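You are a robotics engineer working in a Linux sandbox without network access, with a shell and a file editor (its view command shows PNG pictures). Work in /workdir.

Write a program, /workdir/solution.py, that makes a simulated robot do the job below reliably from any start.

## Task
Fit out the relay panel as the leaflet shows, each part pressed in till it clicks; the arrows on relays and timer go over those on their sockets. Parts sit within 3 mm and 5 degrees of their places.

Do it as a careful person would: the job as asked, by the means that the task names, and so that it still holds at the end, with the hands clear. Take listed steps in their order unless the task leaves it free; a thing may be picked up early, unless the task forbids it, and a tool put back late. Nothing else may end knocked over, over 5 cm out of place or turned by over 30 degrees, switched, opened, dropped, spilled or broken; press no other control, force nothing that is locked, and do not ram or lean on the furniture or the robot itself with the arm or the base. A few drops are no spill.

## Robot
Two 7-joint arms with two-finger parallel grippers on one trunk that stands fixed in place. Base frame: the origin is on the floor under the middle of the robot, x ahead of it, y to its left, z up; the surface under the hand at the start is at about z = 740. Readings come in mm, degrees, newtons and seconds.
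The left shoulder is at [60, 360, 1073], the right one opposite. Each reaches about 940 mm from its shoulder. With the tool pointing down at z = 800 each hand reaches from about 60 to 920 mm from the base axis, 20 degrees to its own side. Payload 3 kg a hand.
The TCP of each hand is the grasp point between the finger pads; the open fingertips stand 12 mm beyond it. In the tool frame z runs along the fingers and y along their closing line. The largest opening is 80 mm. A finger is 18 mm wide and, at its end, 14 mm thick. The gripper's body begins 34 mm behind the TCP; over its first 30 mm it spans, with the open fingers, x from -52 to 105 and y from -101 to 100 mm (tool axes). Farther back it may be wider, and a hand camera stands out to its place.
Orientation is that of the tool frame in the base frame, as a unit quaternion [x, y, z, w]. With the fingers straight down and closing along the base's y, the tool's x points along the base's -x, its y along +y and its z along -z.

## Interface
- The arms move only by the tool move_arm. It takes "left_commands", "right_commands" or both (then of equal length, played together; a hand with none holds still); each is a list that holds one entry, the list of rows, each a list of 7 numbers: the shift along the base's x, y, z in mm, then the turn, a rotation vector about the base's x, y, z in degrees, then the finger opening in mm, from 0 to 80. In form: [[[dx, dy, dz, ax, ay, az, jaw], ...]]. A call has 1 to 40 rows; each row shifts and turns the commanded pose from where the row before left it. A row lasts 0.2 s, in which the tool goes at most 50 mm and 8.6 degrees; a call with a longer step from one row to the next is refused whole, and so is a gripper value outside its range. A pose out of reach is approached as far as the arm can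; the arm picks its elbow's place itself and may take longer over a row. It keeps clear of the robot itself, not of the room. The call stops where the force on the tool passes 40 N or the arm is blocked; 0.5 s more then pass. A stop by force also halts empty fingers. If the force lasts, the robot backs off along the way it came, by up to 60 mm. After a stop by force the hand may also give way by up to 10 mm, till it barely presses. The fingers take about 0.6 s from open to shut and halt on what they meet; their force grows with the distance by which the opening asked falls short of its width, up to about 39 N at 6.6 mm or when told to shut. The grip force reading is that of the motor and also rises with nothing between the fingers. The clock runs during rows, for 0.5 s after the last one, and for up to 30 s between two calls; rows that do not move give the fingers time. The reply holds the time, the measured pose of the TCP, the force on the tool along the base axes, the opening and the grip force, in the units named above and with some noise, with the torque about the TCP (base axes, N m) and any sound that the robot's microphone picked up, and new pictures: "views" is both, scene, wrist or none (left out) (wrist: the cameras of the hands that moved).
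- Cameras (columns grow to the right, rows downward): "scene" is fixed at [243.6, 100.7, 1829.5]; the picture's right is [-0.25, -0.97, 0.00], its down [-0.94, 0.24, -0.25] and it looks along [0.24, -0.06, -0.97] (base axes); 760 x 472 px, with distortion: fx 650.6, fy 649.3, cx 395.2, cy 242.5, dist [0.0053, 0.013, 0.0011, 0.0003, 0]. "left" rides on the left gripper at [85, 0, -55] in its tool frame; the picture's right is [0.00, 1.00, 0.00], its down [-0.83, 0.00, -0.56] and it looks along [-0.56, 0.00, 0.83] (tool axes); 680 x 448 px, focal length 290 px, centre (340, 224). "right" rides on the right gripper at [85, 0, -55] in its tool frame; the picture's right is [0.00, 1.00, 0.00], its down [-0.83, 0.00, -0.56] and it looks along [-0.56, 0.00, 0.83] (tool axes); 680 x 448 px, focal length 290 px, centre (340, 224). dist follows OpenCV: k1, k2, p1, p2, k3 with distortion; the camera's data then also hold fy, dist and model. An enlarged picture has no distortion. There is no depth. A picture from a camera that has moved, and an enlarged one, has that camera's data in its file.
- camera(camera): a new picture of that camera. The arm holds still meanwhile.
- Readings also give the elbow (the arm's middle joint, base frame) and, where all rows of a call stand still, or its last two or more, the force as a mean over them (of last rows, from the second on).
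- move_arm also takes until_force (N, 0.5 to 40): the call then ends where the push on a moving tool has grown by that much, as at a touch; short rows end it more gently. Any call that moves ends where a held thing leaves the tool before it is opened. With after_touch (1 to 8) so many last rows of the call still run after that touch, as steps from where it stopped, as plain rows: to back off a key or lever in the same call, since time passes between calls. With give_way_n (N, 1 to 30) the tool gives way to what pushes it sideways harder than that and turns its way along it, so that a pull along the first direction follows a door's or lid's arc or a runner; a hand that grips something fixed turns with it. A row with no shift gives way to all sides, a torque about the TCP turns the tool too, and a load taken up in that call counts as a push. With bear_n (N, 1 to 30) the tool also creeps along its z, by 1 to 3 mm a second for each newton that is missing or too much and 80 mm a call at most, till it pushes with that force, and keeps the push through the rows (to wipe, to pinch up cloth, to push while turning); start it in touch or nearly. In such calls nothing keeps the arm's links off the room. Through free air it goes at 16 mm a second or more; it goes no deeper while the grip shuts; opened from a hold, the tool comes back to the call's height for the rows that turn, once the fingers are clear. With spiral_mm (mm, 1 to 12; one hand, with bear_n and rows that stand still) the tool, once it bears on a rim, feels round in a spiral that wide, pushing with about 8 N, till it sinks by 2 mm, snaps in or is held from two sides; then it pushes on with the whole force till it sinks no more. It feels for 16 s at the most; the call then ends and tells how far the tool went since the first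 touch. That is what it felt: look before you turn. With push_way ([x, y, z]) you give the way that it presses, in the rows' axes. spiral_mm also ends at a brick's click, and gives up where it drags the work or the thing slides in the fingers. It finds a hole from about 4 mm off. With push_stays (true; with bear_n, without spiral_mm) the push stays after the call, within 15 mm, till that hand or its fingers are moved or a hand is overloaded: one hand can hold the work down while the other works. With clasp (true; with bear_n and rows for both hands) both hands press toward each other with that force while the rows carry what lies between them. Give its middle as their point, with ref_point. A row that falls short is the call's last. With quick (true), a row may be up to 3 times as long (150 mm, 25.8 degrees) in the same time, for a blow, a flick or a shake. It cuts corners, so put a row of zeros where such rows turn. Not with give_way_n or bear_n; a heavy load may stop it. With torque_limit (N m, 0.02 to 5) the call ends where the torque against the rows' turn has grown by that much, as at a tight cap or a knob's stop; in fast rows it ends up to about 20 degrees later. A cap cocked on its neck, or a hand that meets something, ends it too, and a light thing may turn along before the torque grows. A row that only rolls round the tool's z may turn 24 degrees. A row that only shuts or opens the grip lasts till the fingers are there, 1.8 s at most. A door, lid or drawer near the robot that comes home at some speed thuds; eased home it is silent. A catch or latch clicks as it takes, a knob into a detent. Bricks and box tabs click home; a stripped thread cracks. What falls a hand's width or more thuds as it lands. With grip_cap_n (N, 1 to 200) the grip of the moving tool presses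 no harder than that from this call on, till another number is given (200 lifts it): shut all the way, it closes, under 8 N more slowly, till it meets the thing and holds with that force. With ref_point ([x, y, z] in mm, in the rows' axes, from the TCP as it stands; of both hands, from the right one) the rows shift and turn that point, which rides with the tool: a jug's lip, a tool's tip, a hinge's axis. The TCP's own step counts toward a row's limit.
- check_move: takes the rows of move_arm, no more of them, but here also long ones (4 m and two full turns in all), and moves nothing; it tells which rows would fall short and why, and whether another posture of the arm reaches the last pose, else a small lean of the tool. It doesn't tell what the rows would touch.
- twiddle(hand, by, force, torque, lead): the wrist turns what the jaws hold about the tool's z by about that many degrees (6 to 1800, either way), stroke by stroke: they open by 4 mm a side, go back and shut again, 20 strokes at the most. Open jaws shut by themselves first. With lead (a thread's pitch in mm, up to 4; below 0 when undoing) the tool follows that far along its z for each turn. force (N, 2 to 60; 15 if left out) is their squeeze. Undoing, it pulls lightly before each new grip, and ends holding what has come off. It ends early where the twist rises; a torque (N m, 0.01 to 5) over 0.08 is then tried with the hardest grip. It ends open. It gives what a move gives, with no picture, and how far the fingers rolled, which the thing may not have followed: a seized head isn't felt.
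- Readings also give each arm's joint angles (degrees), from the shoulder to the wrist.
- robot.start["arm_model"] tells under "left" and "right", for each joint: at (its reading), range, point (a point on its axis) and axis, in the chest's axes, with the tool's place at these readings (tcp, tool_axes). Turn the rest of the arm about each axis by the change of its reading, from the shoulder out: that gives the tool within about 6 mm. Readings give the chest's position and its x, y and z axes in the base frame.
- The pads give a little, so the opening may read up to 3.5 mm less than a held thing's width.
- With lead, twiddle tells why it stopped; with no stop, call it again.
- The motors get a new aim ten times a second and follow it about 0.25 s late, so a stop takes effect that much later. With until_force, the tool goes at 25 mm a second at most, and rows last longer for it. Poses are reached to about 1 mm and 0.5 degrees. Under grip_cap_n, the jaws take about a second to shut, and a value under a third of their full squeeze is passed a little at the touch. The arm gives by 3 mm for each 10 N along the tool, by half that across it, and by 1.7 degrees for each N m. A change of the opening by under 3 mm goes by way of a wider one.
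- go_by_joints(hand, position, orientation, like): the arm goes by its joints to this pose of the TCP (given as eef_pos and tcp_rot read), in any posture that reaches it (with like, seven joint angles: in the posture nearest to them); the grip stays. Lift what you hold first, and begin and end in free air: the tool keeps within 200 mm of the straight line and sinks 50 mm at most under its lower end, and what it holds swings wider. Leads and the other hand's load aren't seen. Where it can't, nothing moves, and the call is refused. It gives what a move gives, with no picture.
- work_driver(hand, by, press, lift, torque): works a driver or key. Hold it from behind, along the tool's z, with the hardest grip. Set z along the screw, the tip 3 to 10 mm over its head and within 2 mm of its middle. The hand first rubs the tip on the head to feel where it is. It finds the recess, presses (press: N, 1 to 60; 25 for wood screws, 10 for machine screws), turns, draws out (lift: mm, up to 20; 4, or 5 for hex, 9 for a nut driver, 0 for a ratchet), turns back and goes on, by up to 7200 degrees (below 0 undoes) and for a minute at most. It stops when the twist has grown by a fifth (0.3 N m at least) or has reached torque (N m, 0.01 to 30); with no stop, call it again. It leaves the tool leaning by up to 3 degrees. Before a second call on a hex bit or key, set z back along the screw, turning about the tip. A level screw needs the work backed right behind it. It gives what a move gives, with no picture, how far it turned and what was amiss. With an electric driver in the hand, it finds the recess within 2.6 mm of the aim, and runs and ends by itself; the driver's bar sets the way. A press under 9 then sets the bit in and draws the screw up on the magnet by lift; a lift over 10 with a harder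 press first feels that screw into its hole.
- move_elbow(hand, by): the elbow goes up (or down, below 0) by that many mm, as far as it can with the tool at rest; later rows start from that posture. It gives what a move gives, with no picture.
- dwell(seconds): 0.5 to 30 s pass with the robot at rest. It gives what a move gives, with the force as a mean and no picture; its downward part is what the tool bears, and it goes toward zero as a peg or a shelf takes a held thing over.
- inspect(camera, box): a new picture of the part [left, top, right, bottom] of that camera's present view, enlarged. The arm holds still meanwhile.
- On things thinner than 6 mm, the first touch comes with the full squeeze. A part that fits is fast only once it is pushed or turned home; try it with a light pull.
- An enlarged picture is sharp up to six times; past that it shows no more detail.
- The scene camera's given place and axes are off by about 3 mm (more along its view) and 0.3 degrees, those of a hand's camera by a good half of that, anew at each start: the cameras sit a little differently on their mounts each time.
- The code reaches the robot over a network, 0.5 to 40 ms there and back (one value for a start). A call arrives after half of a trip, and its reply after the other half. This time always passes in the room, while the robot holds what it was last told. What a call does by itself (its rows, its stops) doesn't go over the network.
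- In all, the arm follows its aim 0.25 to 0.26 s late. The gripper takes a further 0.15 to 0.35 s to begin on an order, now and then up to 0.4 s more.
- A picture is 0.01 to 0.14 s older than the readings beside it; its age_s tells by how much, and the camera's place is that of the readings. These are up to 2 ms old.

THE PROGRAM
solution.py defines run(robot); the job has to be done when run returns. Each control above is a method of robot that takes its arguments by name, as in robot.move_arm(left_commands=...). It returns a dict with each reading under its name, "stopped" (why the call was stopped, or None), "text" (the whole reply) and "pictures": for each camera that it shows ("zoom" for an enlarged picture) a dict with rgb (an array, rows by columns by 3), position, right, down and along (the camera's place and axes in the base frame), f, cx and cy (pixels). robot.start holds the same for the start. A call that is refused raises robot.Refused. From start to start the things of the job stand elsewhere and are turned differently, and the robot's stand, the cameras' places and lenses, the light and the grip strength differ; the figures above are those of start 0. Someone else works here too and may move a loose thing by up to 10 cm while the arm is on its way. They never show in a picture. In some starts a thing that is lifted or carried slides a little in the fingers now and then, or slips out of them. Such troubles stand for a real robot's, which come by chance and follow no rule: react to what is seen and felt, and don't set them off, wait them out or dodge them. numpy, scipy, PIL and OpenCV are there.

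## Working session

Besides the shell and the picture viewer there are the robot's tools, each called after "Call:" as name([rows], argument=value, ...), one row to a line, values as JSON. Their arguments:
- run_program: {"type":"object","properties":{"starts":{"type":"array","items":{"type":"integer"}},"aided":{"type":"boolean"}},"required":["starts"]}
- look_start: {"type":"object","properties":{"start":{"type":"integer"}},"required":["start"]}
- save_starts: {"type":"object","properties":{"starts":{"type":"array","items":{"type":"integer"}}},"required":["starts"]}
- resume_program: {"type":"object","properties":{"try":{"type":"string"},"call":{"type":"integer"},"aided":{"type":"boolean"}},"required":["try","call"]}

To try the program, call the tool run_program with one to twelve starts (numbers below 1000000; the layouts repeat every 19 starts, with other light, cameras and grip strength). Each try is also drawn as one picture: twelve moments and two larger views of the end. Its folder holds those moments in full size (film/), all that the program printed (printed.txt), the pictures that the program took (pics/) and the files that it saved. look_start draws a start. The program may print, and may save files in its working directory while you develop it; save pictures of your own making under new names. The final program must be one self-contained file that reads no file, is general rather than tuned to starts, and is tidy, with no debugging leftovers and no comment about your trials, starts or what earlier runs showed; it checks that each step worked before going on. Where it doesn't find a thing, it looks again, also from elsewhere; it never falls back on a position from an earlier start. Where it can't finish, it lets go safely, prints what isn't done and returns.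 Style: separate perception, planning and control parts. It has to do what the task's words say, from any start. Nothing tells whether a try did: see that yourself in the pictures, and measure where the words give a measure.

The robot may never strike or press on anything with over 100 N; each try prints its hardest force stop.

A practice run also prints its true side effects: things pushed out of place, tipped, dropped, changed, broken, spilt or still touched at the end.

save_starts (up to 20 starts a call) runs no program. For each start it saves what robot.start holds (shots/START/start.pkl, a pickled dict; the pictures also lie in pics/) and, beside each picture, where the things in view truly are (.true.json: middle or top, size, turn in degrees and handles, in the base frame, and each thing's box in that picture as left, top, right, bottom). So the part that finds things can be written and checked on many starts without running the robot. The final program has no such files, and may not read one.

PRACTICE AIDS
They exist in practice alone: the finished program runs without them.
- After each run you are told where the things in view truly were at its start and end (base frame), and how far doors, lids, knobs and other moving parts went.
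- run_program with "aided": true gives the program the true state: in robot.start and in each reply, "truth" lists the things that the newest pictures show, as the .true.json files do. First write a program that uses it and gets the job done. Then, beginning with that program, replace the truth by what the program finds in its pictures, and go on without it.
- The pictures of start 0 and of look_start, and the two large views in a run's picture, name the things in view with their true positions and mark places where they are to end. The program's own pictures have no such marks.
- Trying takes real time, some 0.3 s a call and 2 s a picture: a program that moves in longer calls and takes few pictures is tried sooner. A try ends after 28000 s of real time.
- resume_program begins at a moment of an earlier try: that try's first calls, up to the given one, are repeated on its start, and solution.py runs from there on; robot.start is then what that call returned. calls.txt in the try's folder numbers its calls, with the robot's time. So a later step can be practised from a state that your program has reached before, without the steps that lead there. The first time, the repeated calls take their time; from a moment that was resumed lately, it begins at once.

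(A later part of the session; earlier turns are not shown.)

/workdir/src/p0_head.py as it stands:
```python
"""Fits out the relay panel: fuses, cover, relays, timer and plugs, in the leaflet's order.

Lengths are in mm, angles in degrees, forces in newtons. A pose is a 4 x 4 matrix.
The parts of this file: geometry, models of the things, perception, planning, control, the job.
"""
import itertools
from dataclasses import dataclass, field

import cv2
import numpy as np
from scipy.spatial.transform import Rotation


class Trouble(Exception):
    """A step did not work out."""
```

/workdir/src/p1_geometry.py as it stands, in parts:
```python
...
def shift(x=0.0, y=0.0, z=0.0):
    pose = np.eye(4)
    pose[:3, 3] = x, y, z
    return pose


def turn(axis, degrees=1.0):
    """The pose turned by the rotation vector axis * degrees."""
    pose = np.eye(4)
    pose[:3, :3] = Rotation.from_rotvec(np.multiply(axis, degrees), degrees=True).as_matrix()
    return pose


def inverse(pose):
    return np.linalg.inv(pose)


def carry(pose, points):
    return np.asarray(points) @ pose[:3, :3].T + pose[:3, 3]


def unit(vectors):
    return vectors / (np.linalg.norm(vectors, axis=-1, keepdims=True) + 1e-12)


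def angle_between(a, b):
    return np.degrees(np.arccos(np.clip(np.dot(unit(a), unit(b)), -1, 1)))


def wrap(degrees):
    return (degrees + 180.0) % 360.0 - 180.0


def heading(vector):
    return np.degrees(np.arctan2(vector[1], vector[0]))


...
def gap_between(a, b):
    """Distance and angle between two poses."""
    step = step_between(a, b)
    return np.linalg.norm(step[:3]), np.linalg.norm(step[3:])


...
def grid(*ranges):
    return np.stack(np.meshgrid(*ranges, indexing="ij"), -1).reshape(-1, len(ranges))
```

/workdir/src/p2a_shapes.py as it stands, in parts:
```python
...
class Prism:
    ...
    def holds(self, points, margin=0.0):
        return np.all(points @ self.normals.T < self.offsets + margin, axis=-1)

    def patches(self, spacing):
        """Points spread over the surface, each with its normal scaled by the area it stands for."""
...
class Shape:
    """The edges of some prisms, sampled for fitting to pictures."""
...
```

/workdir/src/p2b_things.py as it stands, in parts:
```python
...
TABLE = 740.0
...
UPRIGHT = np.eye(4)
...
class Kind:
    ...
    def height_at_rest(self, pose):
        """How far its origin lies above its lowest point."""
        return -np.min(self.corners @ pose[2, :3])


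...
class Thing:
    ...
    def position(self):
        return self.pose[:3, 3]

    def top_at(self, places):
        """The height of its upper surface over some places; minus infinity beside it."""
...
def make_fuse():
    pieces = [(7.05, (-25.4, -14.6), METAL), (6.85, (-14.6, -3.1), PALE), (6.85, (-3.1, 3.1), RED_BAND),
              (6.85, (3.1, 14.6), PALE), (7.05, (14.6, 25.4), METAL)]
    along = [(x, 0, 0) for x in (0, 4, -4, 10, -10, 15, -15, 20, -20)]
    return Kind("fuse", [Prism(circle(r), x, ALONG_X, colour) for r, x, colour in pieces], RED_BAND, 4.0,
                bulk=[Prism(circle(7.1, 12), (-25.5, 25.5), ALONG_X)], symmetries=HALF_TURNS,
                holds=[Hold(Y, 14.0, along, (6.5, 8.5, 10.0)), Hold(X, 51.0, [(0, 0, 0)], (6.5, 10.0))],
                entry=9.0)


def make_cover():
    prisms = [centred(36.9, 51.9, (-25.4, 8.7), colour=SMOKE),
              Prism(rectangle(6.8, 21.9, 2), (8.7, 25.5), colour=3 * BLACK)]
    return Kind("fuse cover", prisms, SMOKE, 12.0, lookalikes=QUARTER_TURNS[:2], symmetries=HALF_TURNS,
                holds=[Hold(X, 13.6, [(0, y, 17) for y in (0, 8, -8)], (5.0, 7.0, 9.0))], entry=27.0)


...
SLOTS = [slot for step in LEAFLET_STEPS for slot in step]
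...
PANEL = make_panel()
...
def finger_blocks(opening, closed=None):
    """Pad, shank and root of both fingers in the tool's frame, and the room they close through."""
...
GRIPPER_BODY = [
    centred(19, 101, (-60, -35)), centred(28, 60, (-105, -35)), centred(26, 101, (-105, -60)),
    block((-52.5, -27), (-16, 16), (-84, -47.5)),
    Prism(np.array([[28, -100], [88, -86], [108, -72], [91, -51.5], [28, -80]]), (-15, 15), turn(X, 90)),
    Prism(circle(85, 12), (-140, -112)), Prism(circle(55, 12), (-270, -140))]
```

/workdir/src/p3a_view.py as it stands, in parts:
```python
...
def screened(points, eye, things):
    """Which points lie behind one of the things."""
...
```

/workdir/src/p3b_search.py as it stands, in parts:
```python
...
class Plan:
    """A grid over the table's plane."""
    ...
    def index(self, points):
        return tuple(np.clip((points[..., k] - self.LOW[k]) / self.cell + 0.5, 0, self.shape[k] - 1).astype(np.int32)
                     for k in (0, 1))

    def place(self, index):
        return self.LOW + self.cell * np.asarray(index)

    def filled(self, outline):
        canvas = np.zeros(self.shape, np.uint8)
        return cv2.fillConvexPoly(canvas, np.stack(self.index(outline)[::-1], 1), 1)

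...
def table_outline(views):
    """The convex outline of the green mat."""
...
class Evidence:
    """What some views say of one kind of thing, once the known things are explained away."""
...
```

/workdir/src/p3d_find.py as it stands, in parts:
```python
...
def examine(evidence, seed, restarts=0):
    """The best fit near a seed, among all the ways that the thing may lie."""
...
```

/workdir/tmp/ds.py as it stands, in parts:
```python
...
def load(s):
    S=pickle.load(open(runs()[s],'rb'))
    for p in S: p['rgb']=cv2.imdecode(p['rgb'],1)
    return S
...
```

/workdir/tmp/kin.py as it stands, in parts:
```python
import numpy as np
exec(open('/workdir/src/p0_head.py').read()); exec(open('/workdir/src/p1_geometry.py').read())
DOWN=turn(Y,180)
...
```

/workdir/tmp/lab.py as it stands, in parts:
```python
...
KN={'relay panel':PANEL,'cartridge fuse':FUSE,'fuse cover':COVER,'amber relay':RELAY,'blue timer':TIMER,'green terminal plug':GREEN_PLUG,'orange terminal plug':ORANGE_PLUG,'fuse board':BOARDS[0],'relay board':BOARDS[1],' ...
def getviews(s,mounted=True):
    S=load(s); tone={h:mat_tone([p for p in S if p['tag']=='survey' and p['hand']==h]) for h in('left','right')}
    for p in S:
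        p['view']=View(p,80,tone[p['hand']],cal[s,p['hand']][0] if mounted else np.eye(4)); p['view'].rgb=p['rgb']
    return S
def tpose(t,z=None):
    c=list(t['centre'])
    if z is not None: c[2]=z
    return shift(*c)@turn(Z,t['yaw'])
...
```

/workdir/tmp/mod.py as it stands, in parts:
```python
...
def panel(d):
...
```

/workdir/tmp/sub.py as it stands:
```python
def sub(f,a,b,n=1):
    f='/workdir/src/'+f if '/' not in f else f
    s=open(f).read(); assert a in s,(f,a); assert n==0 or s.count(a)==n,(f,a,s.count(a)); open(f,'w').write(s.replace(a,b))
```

```bash
cd /workdir; df -h /workdir | tail -1; head -5 runs/009_start10/calls.txt | cut -c1-200; ls runs/009_start10 runs/009_start10/pics | head -20
cat > src/p4a_reach.py <<'E'
# ======================================================================================
# Planning: what an arm can reach
# ======================================================================================

DOWN = turn(Y, 180)
UPPER_ARM, FOREARM, FOREARM_CRANK = 326.6, 392.8, 12.1
WRIST_OFFSET, WRIST_TO_TCP = 88.0, 207.0
SPAN_RANGE = (222.0, 708.0)
ROLL_RANGE = (-209.0, 119.0)
ROW_SHIFT, ROW_TURN = 46.0, 8.2


def tool_pose(position, yaw=0.0, tilt=0.0):
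    """Fingers down; at yaw 0 the camera is on the robot's side, and tilt raises it."""
    return shift(*position) @ turn(Z, yaw) @ turn(Y, tilt) @ DOWN


def raised(pose, height):
    return shift(z=height) @ pose


class Reach:
    """Closed-form model of one arm with its elbow up. It takes one tool pose or many."""

    def __init__(self, side, chest):
        self.sign = 1 if side == "right" else -1
        self.shoulder = np.add(chest, [60, -360 * self.sign, 0])

    def posture(self, tool):
        """Wrist centre, its distance from the shoulder, the wrist's bend and its roll."""
        along = tool[..., :3, 2]
        knuckle = tool[..., :3, 3] - WRIST_TO_TCP * along
        forearm = unit(knuckle - self.shoulder) * [1, 1, 0] - 0.7 * Z
        for _ in range(4):
            outward = unit(forearm - along * dot(forearm, along)[..., None])
            wrist = knuckle - WRIST_OFFSET * outward
            span = np.linalg.norm(wrist - self.shoulder, axis=-1)
            line = unit(wrist - self.shoulder)
            cosine = (span ** 2 + FOREARM ** 2 - UPPER_ARM ** 2) / (2 * span * FOREARM)
            dip = np.arccos(np.clip(cosine, -1, 1))[..., None] + np.radians(FOREARM_CRANK)
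            forearm = line * np.cos(dip) + unit(line * line[..., 2:] - Z) * np.sin(dip)
        roll = self.sign * heading([-dot(outward, tool[..., :3, 0]), dot(outward, tool[..., :3, 1])])
        middle = np.mean(ROLL_RANGE)
        return wrist, span, angle_between(forearm, along), middle + wrap(roll - middle)

    def margin(self, tool):
        """Room left to the nearest limit, roughly in mm or degrees; below 0 is out of reach."""
        wrist, span, bend, roll = self.posture(tool)
        sideways = np.abs(heading((wrist - self.shoulder).T))
        return np.min([span - SPAN_RANGE[0], SPAN_RANGE[1] - span, 2 * (bend - 8), 150 - bend,
                       roll - ROLL_RANGE[0] - 14, ROLL_RANGE[1] - 14 - roll, 2 * (70 - sideways)], axis=0)

    def yaw_and_lean(self, tool):
        """The tool's yaw, unwound as the wrist's roll demands, and its lean as a rotation vector."""
        rotation = Rotation.from_matrix((tool @ DOWN)[:3, :3])
        _, _, z, w = rotation.as_quat()
        yaw = 2 * heading([w, z])
        lean = (Rotation.from_rotvec(-yaw * Z, degrees=True) * rotation).as_rotvec(degrees=True)
        expected = heading(tool[:3, 3] - self.shoulder) - self.sign * self.posture(tool)[3]
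        return expected + wrap(yaw - expected), lean

    def line(self, start, end):
        """Poses a row apart, easing in and out, on the straight way from start (left out) to end."""
        (yaw_a, lean_a), (yaw_b, lean_b) = self.yaw_and_lean(start), self.yaw_and_lean(end)
        travel = end[:3, 3] - start[:3, 3]
        swing = abs(yaw_b - yaw_a) + np.linalg.norm(lean_b - lean_a)
        rows = max(np.linalg.norm(travel) / ROW_SHIFT, swing / ROW_TURN)
        weights = np.r_[0.4, np.ones(int(np.ceil(rows))), 0.4, 0.1] if rows > 0.15 else np.ones(1)
        return [shift(*(start[:3, 3] + s * travel)) @ turn(Z, yaw_a + s * (yaw_b - yaw_a))
                @ turn(lean_a + s * (lean_b - lean_a)) @ DOWN
                for s in np.cumsum(weights) / weights.sum()]

    def path(self, corners):
        """The rows through several poses."""
        return [pose for start, end in zip(corners, corners[1:]) for pose in self.line(start, end)]
E
rm src/p4_kinematics.py
cat > src/p4b_room.py <<'E'
# ======================================================================================
# Planning: free room, routes and places to look from
# ======================================================================================

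def outside_points(solids, spacing):
    """Points on the edges and faces of some solids, without those buried among them."""
    points = np.concatenate([Shape(solids, 0.7 * spacing).points]
                            + [np.r_[solid.corners, solid.patches(spacing)[0]] for solid in solids])
    return points[~np.any([solid.holds(points, -0.5) for solid in solids], axis=0)]


@functools.lru_cache(maxsize=None)
def finger_points(opening, closed=None):
    return outside_points(finger_blocks(opening, closed), 5.0)


BODY_POINTS = outside_points(GRIPPER_BODY, 15.0)
OPEN = 80.0


class Terrain:
    """The heights of the things on the table and of what stands round it."""

    PLAN = Plan(1.5)

    def __init__(self, things, table):
        plan, self.table, self.grown = self.PLAN, table, {}
        self.heights = np.full(plan.shape, TABLE, np.float32)
        for thing in things:
            corners = carry(thing.pose, thing.kind.corners)
            rows, columns = (np.arange(k.min(), k.max() + 1) for k in plan.index(corners))
            cells = grid(rows, columns)
            where = tuple(cells.T)
            self.heights[where] = np.maximum(self.heights[where], thing.top_at(plan.place(cells)))
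        (_, right), (far, left) = plan.index(table.min(axis=0) - 12), plan.index(table.max(axis=0) + 12)
        self.heights[:, left:] = TABLE + 120
        self.heights[:, :right] = self.heights[far:] = np.inf

    def room(self, poses, points, margin):
        """For each pose, how high the lowest of its points is over what lies within the margin."""
        if margin not in self.grown:
            size = 2 * round(margin / self.PLAN.cell) + 1
            self.grown[margin] = cv2.dilate(self.heights, cv2.getStructuringElement(cv2.MORPH_ELLIPSE, (size, size)))
        poses, result = np.asarray(poses, np.float32).reshape(-1, 4, 4), [np.zeros(0)]
        points = points.T.astype(np.float32)
        for first in range(0, len(poses), 200):
            some = poses[first:first + 200]
            world = np.moveaxis(some[:, :3, :3] @ points + some[:, :3, 3:], 1, 2)
            result.append(np.min(world[..., 2] - self.grown[margin][self.PLAN.index(world)], axis=1))
        return np.concatenate(result)

    def free_spots(self, radius, near, count):
        """Level places with this much free room round them, the roomy and the near ones first."""
        heights, kernel = self.heights[::2, ::2], np.ones((3, 3), np.uint8)
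        plan = Plan(2 * self.PLAN.cell)
        level = (heights < TABLE + 12) & (cv2.erode(heights, kernel) > cv2.dilate(heights, kernel) - 1)
        on_table = cv2.erode(plan.filled(self.table), np.ones((17, 17), np.uint8))
        free = plan.cell * cv2.distanceTransform(level.astype(np.uint8) & on_table, cv2.DIST_L2, 5)
        cells = np.argwhere(free > radius)
        places = np.c_[plan.place(cells), heights[tuple(cells.T)]]
        merits = np.minimum(free[tuple(cells.T)], radius + 50) - 0.25 * np.linalg.norm(places[:, :2] - near[:2], axis=1)
        spots = []
        while len(places) and len(spots) < count:
            spots.append(places[np.argmax(merits)])
            apart = np.linalg.norm(places - spots[-1], axis=1) > 75
            places, merits = places[apart], merits[apart]
        return spots


def route(reach, terrain, start, goal, opening, load=np.zeros((0, 3))):
    """Corners of a way up, across and down on which the hand and its load (points) stay clear."""
    points = np.r_[BODY_POINTS, finger_points(round(opening)), load]
    middle = tool_pose([520, 0.6 * reach.shoulder[1], 0], heading([460, -0.4 * reach.shoulder[1]]))
    for height in np.arange(max(start[2, 3], goal[2, 3]), 1160, 25):
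        for detour in ([], [middle]):
            across = [raised(pose, height - pose[2, 3]) for pose in [start] + detour + [goal]]
            rows = np.array(reach.path(across))
            if reach.margin(rows).min() > -9 and terrain.room(rows, points, 18).min() > 18:
                corners = [start] + across + [goal]
                return [start] + [b for a, b in zip(corners, corners[1:]) if sum(gap_between(a, b)) > 0.01]
    raise Trouble("no free way for the hand")


# A wish for a view: the hand's yaw from the arm's line and its tilt, then how far the camera is
# behind, beside and above what it looks at.
CLOSE_VIEWS = [(0, 0, 90, 110, 200), (0, 0, 90, -110, 200), (0, 0, 40, 0, 200)]
OTHER_VIEWS = [(50, 10, 110, 90, 230), (-50, 10, 110, -90, 230), (0, 25, -30, 0, 230), (0, 0, 190, 0, 200)]
WIDE_VIEWS = [(0, 15, 70, 130, 300), (0, 15, 70, -130, 300), (0, 25, -50, 0, 300), (0, 5, 190, 0, 300)]
MOUNT_VIEWS = [(-70, 0, 125, 0, 220), (0, 25, 15, 0, 210), (0, -12, 195, 0, 230), (80, 0, 105, 0, 190),
               (140, 0, 125, 0, 220)]


def viewpoints(reach, terrain, screens, target, wishes):
    """Tool poses, as near to the wishes as can be, from which the camera sees the target."""
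    chance, chosen = np.random.default_rng(0), []
    changes = chance.normal(size=(240, 5)) * [35, 10, 70, 70, 40] * np.linspace(0, 1.5, 240)[:, None]
    changes[:, 4] = np.abs(changes[:, 4])
    bearing = heading(target - reach.shoulder)
    points = np.r_[BODY_POINTS, finger_points(OPEN)]
    for wish in wishes:
        for yaw, tilt, back, side, up in wish + changes:
            yaw = bearing + reach.sign * yaw
            eye = carry(shift(*target) @ turn(Z, yaw), [-back, side, up])
            tool = tool_pose([0, 0, 0], yaw, tilt)
            tool = shift(*(eye - carry(tool, HAND_CAMERA[:3, 3]))) @ tool
            x, y, depth = carry(inverse(tool @ HAND_CAMERA), target)
            if (abs(x) < 0.65 * depth and -0.55 * depth < y < 0.12 * depth and reach.margin(tool) > 4
                    and all(np.linalg.norm(eye - carry(other, HAND_CAMERA[:3, 3])) > 50 for other in chosen)
                    and terrain.room(tool, points, 18)[0] > 22 and not screened(target[None], eye, screens)[0]):
                chosen.append(tool)
                break
    return chosen
E
cat > src/p4c_moves.py <<'E'
# ======================================================================================
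# Planning: grasps and moves
# ======================================================================================

FINGER_GAPS = [(8.0, 0.0), (5.0, 0.6), (3.0, 2.5)]  # room on each side of a part, and its cost
PUT_DOWN_COST = 12.0


class Grasps:
    """All tool poses, in a part's frame, in which the gripper can hold it."""

    def __init__(self, kind):
        found = []
        for hold in kind.holds:
            gripper = np.r_[finger_points(hold.width + 4), BODY_POINTS[BODY_POINTS[:, 2] > -50]]
            for sign, lean in itertools.product((1, -1), np.arange(-180, 180, 11.25)):
                axes = np.eye(4)
                axes[:3, :3] = np.c_[np.cross(sign * hold.across, -Z), sign * hold.across, -Z]
                for (i, spot), (j, setback) in itertools.product(enumerate(hold.spots), enumerate(hold.setbacks)):
                    pose = shift(*spot) @ axes @ turn(Y, lean) @ shift(z=-setback)
                    points = carry(pose, gripper)
                    if not any(solid.holds(points, 1.0).any() for solid in kind.bulk):
                        found.append((pose, hold.width, 0.8 * i + 0.7 * j))
        self.poses, self.widths, self.costs = map(np.array, zip(*found))


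@functools.lru_cache(maxsize=None)
def grasps_of(kind):
    return Grasps(kind)


def stance_costs(terrain, reaches, tools, widths, steepest):
    """For tool poses at which the fingers shut or open: the cost for each arm, and the best gap."""
    lean = angle_between(tools[:, :3, 2], -Z)
    roll = np.abs(90 - angle_between(tools[:, :3, 1], Z))
    costs, gaps = np.full((len(reaches), len(tools)), np.inf), np.zeros(len(tools))
    left = np.flatnonzero((lean < steepest) & (roll < 25))
    margins = np.array([reach.margin(tools[left]) for reach in reaches])
    costs[:, left] = np.where(margins > 0, np.maximum(25 - margins, 0) / 10 + lean[left] / 25, np.inf)
    left = left[margins.max(axis=0) > 0]
    left = left[terrain.room(tools[left], BODY_POINTS, 7.5) > 4]
    crowding = np.full(len(tools), np.inf)
    for (gap, price), width in itertools.product(FINGER_GAPS, np.unique(widths[left])):
        trying = left[(widths[left] == width) & (gaps[left] == 0) & (roll[left] < 3 * gap)]
        fingers = finger_points(width + 2 * gap, width)
        fitting = trying[terrain.room(tools[trying], fingers, 1.5) > 1]
        gaps[fitting] = gap
        crowding[fitting] = (price + 1.0 * (terrain.room(tools[fitting], fingers, 4.5) < 1)
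                             + 1.5 * (terrain.room(tools[fitting], BODY_POINTS, 18) < 8))
    return costs + crowding, gaps


@dataclass
class Move:
    """A part taken by one hand and brought to its seat or to a free place."""

    part: Thing
    side: str
    grasp: np.ndarray
    width: float
    gap: float  # room on each side as the fingers come down
    goal: np.ndarray
    release: float  # the same as they let go
    slot: Slot
    cost: float


class MovePlanner:
    """Finds the cheapest moves for one part among the other things."""

    def __init__(self, part, others, table, reaches):
        self.part, self.sides, self.reaches = part, list(reaches), list(reaches.values())
        self.others, self.terrain = others, Terrain(others, table)
        self.grasps = grasps_of(part.kind)
        self.picks, self.pick_gaps = (values[..., 0, :] for values in self.stances([part.pose]))
        self.picks = self.picks + self.grasps.costs

    def stances(self, poses, steepest=60.0, useful=None):
        """Costs by arm, pose and grasp, and gaps by pose and grasp, for the part at these poses."""
        chosen = np.arange(len(self.grasps.poses)) if useful is None else np.flatnonzero(useful)
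        costs = np.full((len(self.reaches), len(poses), len(self.grasps.poses)), np.inf)
        gaps = np.zeros(costs.shape[1:])
        for k, pose in enumerate(poses):
            costs[:, k, chosen], gaps[k, chosen] = stance_costs(
                self.terrain, self.reaches, pose @ self.grasps.poses[chosen], self.grasps.widths[chosen], steepest)
        return costs, gaps

    def moves(self, goals, costs, gaps, slot=None):
        """The moves to these goals, the cheapest first."""
        total = costs + self.picks[:, None]
        for arm, goal, grasp in zip(*np.unravel_index(np.argsort(total, axis=None)[:40], total.shape)):
            if np.isfinite(total[arm, goal, grasp]):
                yield Move(self.part, self.sides[arm], self.grasps.poses[grasp], self.grasps.widths[grasp],
                           self.pick_gaps[grasp], goals[goal], gaps[goal, grasp], slot, total[arm, goal, grasp])

    def resting_places(self, rests, near, count, avoid=()):
        kind = self.part.kind
        spots = self.terrain.free_spots(kind.radius + 6, near, count + 2 * len(avoid))
        spots = [spot for spot in spots if all(np.linalg.norm(spot[:2] - place[:2]) > 130 for place in avoid)]
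        return [shift(*spot[:2], spot[2] + kind.height_at_rest(rest)) @ turn(Z, yaw) @ rest
                for spot in spots[:count] for rest in rests for yaw in range(0, 360, 30)]

    def toward(self, slot, panel, detours=2):
        """Moves that seat the part, then those that put it down on the way, once or twice."""
        kind = self.part.kind
        seats = [panel.pose @ slot.seat @ symmetry for symmetry in kind.symmetries]
        seating, gaps = self.stances(seats, 24.0)
        seating += 3 * (angle_between(self.grasps.poses[:, :3, 2], -Z) / 11.25) ** 2
        yield from self.moves(seats, seating, gaps, slot)
        last_leg = seating.min(axis=1) + self.grasps.costs
        if not (np.isfinite(last_leg).any() and np.isfinite(self.picks).any()):
            return
        near = (self.part.position + seats[0][:3, 3]) / 2
        useful = np.isfinite(last_leg).any(axis=0) | np.isfinite(self.picks).any(axis=0)
        for rests, count, subset in [([UPRIGHT], 12, useful), (kind.rests[:4], 4, None)][:detours]:
            places = self.resting_places(rests, near, count)
            if places:
                costs, gaps = self.stances(places, useful=subset)
                onward = PUT_DOWN_COST + np.min(costs + last_leg[:, None], axis=(0, 2))
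                again = np.min(costs + onward[:, None], axis=1) + self.grasps.costs
                onward = np.minimum(onward, PUT_DOWN_COST + np.min(costs + again[:, None], axis=(0, 2)))
                yield from self.moves(places, costs + onward[:, None], gaps)

    def aside(self, avoid):
        """Moves that take the part out of the way of these places."""
        for rests in ([UPRIGHT], self.part.kind.rests[1:]):
            places = self.resting_places(rests, self.part.position, 8, avoid)
            if places:
                yield from self.moves(places, *self.stances(places, useful=np.isfinite(self.picks).any(axis=0)))
E
python3 - <<'E'
exec(open('/workdir/tmp/sub.py').read())
sub('p0_head.py','import itertools','import functools\nimport itertools')
sub('p1_geometry.py','''def angle_between(a, b):
    return np.degrees(np.arccos(np.clip(np.dot(unit(a), unit(b)), -1, 1)))''','''def dot(a, b):
    return np.sum(a * b, axis=-1)


def angle_between(a, b):
    return np.degrees(np.arccos(np.clip(dot(unit(a), unit(b)), -1, 1)))''')
sub('p2b_things.py','entry=9.0)','entry=7.0)')
sub('p2b_things.py','entry=27.0)','entry=6.5)')
E
cat > tmp/t5.py <<'E'
exec(open('/workdir/tmp/t2.py').read().split("if __name__")[0])
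import os
def world(s):
    f=f'/workdir/tmp/w{s}.pkl'
    if not os.path.exists(f):
        S=getviews(s); table=table_outline([p['view'] for p in S if p['tag']=='survey']); out=[]
        for t in S[0]['things']:
            k=KN[t['name']]; P=tpose(t,None if k.holds else 740)
            if t['tilt'] and k.holds:
                P=examine(Evidence(k,[p['view'] for p in S if p['tag']=='close' and p['thing']['centre']==t['centre']],[],table),np.array(t['centre']),20).thing.pose
            out.append((t['name'],P))
        pickle.dump((table,out),open(f,'wb'))
    table,out=pickle.load(open(f,'rb')); return table,[Thing(KN[n],P) for n,P in out]
R={h:Reach(h,[0,0,1073]) for h in('left','right')}
if __name__=='__main__':
  for s in map(int,sys.argv[1:]):
    table,things=world(s); panel=[t for t in things if t.kind is PANEL][0]; done=[]; out=[]; t0=time.time()
    for slot in SLOTS:
        for it in range(4):
            loose=[t for t in things if t.kind is slot.kind and t not in done]; best=None
            for det in(0,1,2):
                ms=[m for p in loose for m in itertools.islice(MovePlanner(p,[t for t in things if t is not p],table,R).toward(slot,panel,det),1)]
                if ms: best=min(ms,key=lambda m:m.cost); break
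            if best is None: out.append(f'NONE:{slot.name}{[np.round(p.position[:2]).tolist() for p in loose]}'); p=loose[0]; p.pose=panel.pose@slot.seat; done.append(p); break
            try:
                T=Terrain([t for t in things if t is not best.part],table); a=best.part.pose@best.grasp; b=raised(best.goal@best.grasp,36)
                r=route(R[best.side],T,a,b,best.width,carry(inverse(best.grasp),best.part.kind.skin)); hh=max(p[2,3] for p in r)
            except Trouble: hh=9999
            nv=len(viewpoints(R[best.side],Terrain(things,table),[t for t in things if t is not best.part and not t.kind.flat],best.part.position,CLOSE_VIEWS))
            out.append(f"{'' if best.slot else '>'}{best.side[0]}{best.cost:.0f}"+(f'h{hh-740:.0f}' if hh>950 else '')+(f'v{nv}' if nv<3 else '')); best.part.pose=best.goal
            if best.slot: done.append(best.part); break
    print(s,s%19,round(time.time()-t0),*out,flush=True)
E
export OMP_NUM_THREADS=1 OPENBLAS_NUM_THREADS=1; (python3 tmp/t5.py 0 3 14 20 21 23 24 25 26 27 > tmp/o1 2>&1 & python3 tmp/t5.py 9 10 11 12 13 15 16 17 18 > tmp/o2 2>&1; wait); cat tmp/o1 tmp/o2
```

```text
/dev/vda        252G  2.3G   79G   3% /
1 3.6 s move_arm
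2 5.9 s move_arm
3 7.8 s move_arm
4 7.8 s camera
5 10.2 s move_arm
runs/009_start10:
calls.txt
film
film.png
pics
printed.txt
shots.pkl
solution.py

runs/009_start10/pics:
000_left.json
000_left.png
000_right.json
000_right.png
000_scene.json
000_scene.png
005_left.json
005_left.png
007_left.json
007_left.png
0 0 10 r1 NONE:back fuse[[557.0, 284.0], [353.0, 316.0]] NONE:front fuse[[353.0, 316.0]] l2 r0 l3 NONE:relay K3[[549.0, -104.0]] l0 r3 l3
3 3 8 r0 NONE:back fuse[[563.0, 175.0], [468.0, -104.0]] NONE:front fuse[[468.0, -104.0]] l2 r0 l0 l0 r0 l3 l3
14 14 11 r3 NONE:back fuse[[743.0, 60.0], [533.0, 87.0]] NONE:front fuse[[533.0, 87.0]] NONE:fuse cover[[729.0, 212.0]] r0 r0 r1 r0 r2 r3
20 1 12 r1 NONE:back fuse[[676.0, 94.0], [491.0, 103.0]] NONE:front fuse[[491.0, 103.0]] l0 r0 r5 >r16 r0 r0 NONE:green plug X1[[487.0, -403.0]] l2
21 2 7 l0 l5 r5 l0 l0 l0 r1 r0 r2 r2
23 4 21 l0 NONE:back fuse[[726.0, 150.0], [641.0, 352.0]] NONE:front fuse[[641.0, 352.0]] l0 r0 r0 r0 >r21 r0 r2 >r34 >r20 r2
24 5 37 >l13 l0 NONE:back fuse[[387.0, 198.0], [606.0, 236.0]] NONE:front fuse[[606.0, 236.0]] l0 r0 l2 >l31 >l16 l0 l1 >r19 r2 r5
25 6 11 l2 NONE:back fuse[[333.0, 265.0], [419.0, 273.0]] NONE:front fuse[[419.0, 273.0]] r4 r0 l0 NONE:relay K3[[566.0, -93.0]] r0 r3 r2
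26 7 22 r0 NONE:back fuse[[687.0, 251.0], [452.0, 131.0]] NONE:front fuse[[452.0, 131.0]] l0 l0 l1 NONE:relay K3[[757.0, -256.0]] r1 r2 l2
27 8 8 l0 NONE:back fuse[[654.0, 376.0], [499.0, 250.0]] NONE:front fuse[[499.0, 250.0]] l3 r0 l0 r0 l0 r2 l2
9 9 9 l0 NONE:back fuse[[504.0, 72.0], [508.0, 399.0]] NONE:front fuse[[508.0, 399.0]] l0 r0 r1 NONE:relay K3[[590.0, -259.0]] r0 l2 r5
10 10 12 l0 NONE:back fuse[[460.0, 74.0], [582.0, 190.0]] NONE:front fuse[[582.0, 190.0]] l0 r0 r0 r0 r0 >r14 r2 r4
11 11 17 l0 NONE:back fuse[[487.0, 52.0], [783.0, -74.0]] NONE:front fuse[[783.0, -74.0]] l0 r0 >r17 r0 >r19 r0 r2 r4 r5
12 12 25 r2 NONE:back fuse[[326.0, 256.0], [390.0, 181.0]] NONE:front fuse[[390.0, 181.0]] l1 l1 r1 >r28 >r16 r0 l0 l2 r2
13 13 18 r0 NONE:back fuse[[410.0, 90.0], [537.0, 370.0]] NONE:front fuse[[537.0, 370.0]] l0 l0 r0 l0 r0 >r34 >l21 l2 l2
15 15 13 l0h9259 NONE:back fuse[[333.0, 221.0], [595.0, 253.0]] NONE:front fuse[[595.0, 253.0]] l2 l0 l2 l2 l0 r3 >r19 r2
16 16 12 r0 NONE:back fuse[[673.0, 112.0], [383.0, 69.0]] NONE:front fuse[[383.0, 69.0]] l0 r0 l2 r4 r1 >r19 r2 r3
17 17 11 l1 NONE:back fuse[[609.0, 240.0], [483.0, 389.0]] NONE:front fuse[[483.0, 389.0]] l0 r0 l0 l2 r0 r2 r2
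18 18 14 l0 NONE:back fuse[[616.0, 142.0], [513.0, -29.0]] NONE:front fuse[[513.0, -29.0]] l0 r0 r1 >r16 r0 l1 r2 r4
```

```bash
cd /workdir && wc -l src/* && cat src/p0_head* src/p1_geometry* src/p2a_shapes*
```

```text
   16 src/p0_head.py
   80 src/p1_geometry.py
  160 src/p2a_shapes.py
  220 src/p2b_things.py
  128 src/p3a_view.py
  147 src/p3b_search.py
  120 src/p3c_edges.py
   84 src/p3d_find.py
   75 src/p4a_reach.py
  112 src/p4b_room.py
  129 src/p4c_moves.py
 1271 total
"""Fits out the relay panel: fuses, cover, relays, timer and plugs, in the leaflet's order.

Lengths are in mm, angles in degrees, forces in newtons. A pose is a 4 x 4 matrix.
The parts of this file: geometry, models of the things, perception, planning, control, the job.
"""
import functools
import itertools
from dataclasses import dataclass, field

import cv2
import numpy as np
from scipy.spatial.transform import Rotation


class Trouble(Exception):
    """A step did not work out."""
# ======================================================================================
# Geometry
# ======================================================================================

X, Y, Z = np.eye(3)


def shift(x=0.0, y=0.0, z=0.0):
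    pose = np.eye(4)
    pose[:3, 3] = x, y, z
    return pose


def turn(axis, degrees=1.0):
    """The pose turned by the rotation vector axis * degrees."""
    pose = np.eye(4)
    pose[:3, :3] = Rotation.from_rotvec(np.multiply(axis, degrees), degrees=True).as_matrix()
    return pose


def inverse(pose):
    return np.linalg.inv(pose)


def carry(pose, points):
    return np.asarray(points) @ pose[:3, :3].T + pose[:3, 3]


def unit(vectors):
    return vectors / (np.linalg.norm(vectors, axis=-1, keepdims=True) + 1e-12)


def dot(a, b):
    return np.sum(a * b, axis=-1)


def angle_between(a, b):
    return np.degrees(np.arccos(np.clip(dot(unit(a), unit(b)), -1, 1)))


def wrap(degrees):
    return (degrees + 180.0) % 360.0 - 180.0


def heading(vector):
    return np.degrees(np.arctan2(vector[1], vector[0]))


def step_between(a, b):
    """Shift and rotation vector, in base axes, that take pose a to pose b."""
    rotation = Rotation.from_matrix(b[:3, :3] @ a[:3, :3].T)
    return np.r_[b[:3, 3] - a[:3, 3], rotation.as_rotvec(degrees=True)]


def stepped(pose, step):
    """The pose shifted, and turned about its own origin, by a step in base axes."""
    result = turn(step[3:]) @ pose
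    result[:3, 3] = pose[:3, 3] + step[:3]
    return result


def gap_between(a, b):
    """Distance and angle between two poses."""
    step = step_between(a, b)
    return np.linalg.norm(step[:3]), np.linalg.norm(step[3:])


def placed(pose, position):
    return shift(*(position - pose[:3, 3])) @ pose


def levelled(pose):
    """The pose turned the least way that makes one of its axes vertical."""
    k = np.argmax(np.abs(pose[2, :3]))
    up = pose[:3, k] * np.sign(pose[2, k])
    return stepped(pose, np.r_[0, 0, 0, unit(np.cross(up, Z)) * angle_between(up, Z)])


def grid(*ranges):
    return np.stack(np.meshgrid(*ranges, indexing="ij"), -1).reshape(-1, len(ranges))
# ======================================================================================
# Models: solids, their edges and their colours
# ======================================================================================

LABELS = UNKNOWN, MAT, WOOD, BROWN, DARK, GREY, WHITE, RED, ORANGE, AMBER, BLUE, GREEN = range(12)


def paint(scores, other=-0.4):
    """How much each colour label speaks for or against a surface."""
    scores = {UNKNOWN: 0.0, MAT: -1.0, WOOD: -1.0, **scores}
    return np.array([scores.get(label, other) for label in LABELS], np.float32)


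def rectangle(half_x, half_y, radius=0.0):
    """Outline, anticlockwise, with rounded corners."""
    arc = np.radians([0, 30, 60, 90] if radius else [45])
    signs = [(1, 1), (-1, 1), (-1, -1), (1, -1)]
    return np.array([[sx * (half_x - radius) + radius * np.cos(a + k * np.pi / 2),
                      sy * (half_y - radius) + radius * np.sin(a + k * np.pi / 2)]
                     for k, (sx, sy) in enumerate(signs) for a in arc])


def circle(radius, sides=24):
    angles = np.arange(sides) * 2 * np.pi / sides
    return radius * np.c_[np.cos(angles), np.sin(angles)] / np.cos(np.pi / sides) ** 0.5


def keyed(half_x, half_y, chamfer):
    """Outline of a plug's nose or header: a rectangle with its two front corners cut off."""
    side = [[half_x - chamfer, -half_y], [half_x, chamfer - half_y], [half_x, half_y]]
    return np.r_[side, np.multiply(side[::-1], [-1, 1])]


class Prism:
    """A convex outline drawn out along the z of its frame; of no height, it is a printed mark."""

    def __init__(self, outline, heights, frame=np.eye(4), colour=None):
        self.outline, self.heights, self.frame, self.colour = outline, heights, frame, colour
        count = len(outline)
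        following = np.roll(np.arange(count), -1)
        bottom, top = (carry(frame, np.c_[outline, np.full(count, z)]) for z in heights)
        up = np.tile(frame[:3, 2], (count, 1))
        sides = unit(np.cross(top[following] - top, up))
        self.solid = heights[1] > heights[0]
        self.corners = np.r_[bottom, top]
        self.middle = self.corners.mean(axis=0)
        self.radius = np.linalg.norm(self.corners - self.middle, axis=1).max()
        self.normals = np.r_[sides, up[:1], -up[:1]]
        self.offsets = np.sum(self.normals * np.r_[top, top[:1], bottom[:1]], axis=1)
        # An edge is its start, its end, and the normals of the faces to its left and right.
        self.edges = np.stack([top, top[following], up, sides if self.solid else up], 1)
        if self.solid:
            self.edges = np.r_[self.edges,
                               np.stack([bottom, bottom[following], sides, -up], 1),
                               np.stack([bottom, top, np.roll(sides, 1, 0), sides], 1)]

    def holds(self, points, margin=0.0):
        return np.all(points @ self.normals.T < self.offsets + margin, axis=-1)

    def patches(self, spacing):
        """Points spread over the surface, each with its normal scaled by the area it stands for."""
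        def spread(low, high, least=1):
            count = max(least, round((high - low) / spacing))
            return low + (np.arange(count) + 0.5) * (high - low) / count

        low, high = self.heights
        cap = grid(*map(spread, self.outline.min(axis=0), self.outline.max(axis=0)))
        cap = cap[self.holds(carry(self.frame, np.c_[cap, np.full(len(cap), high)]), 0.01)]
        area = cv2.contourArea(self.outline.astype(np.float32)) / len(cap) * self.frame[:3, 2]
        points, normals = [np.c_[cap, np.full(len(cap), high)]], [np.tile(area, (len(cap), 1))]
        if self.solid:
            ring = np.r_[self.outline, self.outline[:1]]
            way = np.r_[0, np.cumsum(np.linalg.norm(np.diff(ring, axis=0), axis=1))]
            along, z = grid(spread(0, way[-1], 8), spread(low, high)).T
            points += [np.c_[cap, np.full(len(cap), low)],
                       np.c_[np.interp(along, way, ring[:, 0]), np.interp(along, way, ring[:, 1]), z]]
            normals += [-normals[0],
                        self.normals[np.searchsorted(way, along) - 1] * way[-1] * (high - low) / len(z)]
        return carry(self.frame, np.concatenate(points)), np.concatenate(normals)


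def block(x, y, z, colour=None):
    """A box from its ranges along the three axes."""
    return Prism(rectangle(np.ptp(x) / 2, np.ptp(y) / 2), z, shift(np.mean(x), np.mean(y)), colour)


def centred(half_x, half_y, z, x=0.0, y=0.0, colour=None):
    return Prism(rectangle(half_x, half_y), z, shift(x, y), colour)


def mark(outline, frame, colour=None):
    return Prism(outline, (0.0, 0.0), frame, colour)


class Coat:
    """The coloured patches of the outside of some prisms."""

    def __init__(self, prisms, spacing):
        points, normals, colours = [], [], []
        for prism in prisms:
            if prism.colour is not None:
                spots, areas = prism.patches(spacing)
                covers = [p for p in prisms if p is not prism and p.colour is not None
                          and (prism.solid and (p.solid or p.heights == (0.0, 0.0)))]
                bare = ~np.any([p.holds(spots + 0.05 * unit(areas), 0.0 if p.solid else 0.1)
                                for p in covers] + [np.zeros(len(spots))], axis=0)
                points.append(spots[bare])
                normals.append(areas[bare])
                colours.append(np.tile(prism.colour, (bare.sum(), 1)))
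        self.points, self.normals, self.colours = (
            np.concatenate(values).astype(np.float32) for values in (points, normals, colours))


class Shape:
    """The edges of some prisms, sampled for fitting to pictures."""

    def __init__(self, prisms, spacing):
        self.solids = [prism for prism in prisms if prism.solid]
        edges = np.concatenate([prism.edges for prism in prisms])
        spans = edges[:, 1] - edges[:, 0]
        lengths = np.linalg.norm(spans, axis=1)
        counts = np.maximum(1, np.round(lengths / spacing)).astype(int)
        self.edge = np.repeat(np.arange(len(edges)), counts)
        fraction = np.concatenate([(np.arange(n) + 0.5) / n for n in counts])
        self.points = edges[self.edge, 0] + fraction[:, None] * spans[self.edge]
        self.tangents = unit(spans)[self.edge]
        self.weights = (lengths / counts / spacing)[self.edge]
        self.left, self.right = edges[self.edge, 2], edges[self.edge, 3]
        fold = np.sum(self.left * self.right, axis=1)
        self.sharp = (fold < 0.75) | (fold > 0.9999)

    def seen_from(self, eye):
        """Which samples show as edges to an eye at this point of the shape's frame."""
        rays = unit(eye - self.points)
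        left, right = np.sum(rays * self.left, axis=1), np.sum(rays * self.right, axis=1)
        outline = (left > 0) != (right > 0)
        shown = outline | (self.sharp & (np.minimum(left, right) > 0.15))
        shown[shown] = ~hidden(self.solids, self.points[shown], eye)
        return shown


def passage(solid, origins, directions):
    """Where rays enter and leave a convex solid, as multiples of their directions."""
    slope = solid.normals @ directions.T + 1e-9
    crossing = (solid.offsets[:, None] - solid.normals @ origins.T) / slope
    return (np.where(slope < 0, crossing, -np.inf).max(axis=0),
            np.where(slope > 0, crossing, np.inf).min(axis=0))


def hidden(solids, points, eye):
    """Which points have a solid between them and the eye."""
    result = np.zeros(len(points), bool)
    rays, distances = unit(points - eye), np.linalg.norm(points - eye, axis=1)
    for solid in solids:
        toward = solid.middle - eye
        near = np.flatnonzero(toward @ toward - (rays @ toward) ** 2 < solid.radius ** 2)
        if len(near):
            enter, leave = passage(solid, eye[None], rays[near])
            result[near] |= np.minimum(leave, distances[near]) - np.maximum(enter, 0) > 0.8
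    return result
```

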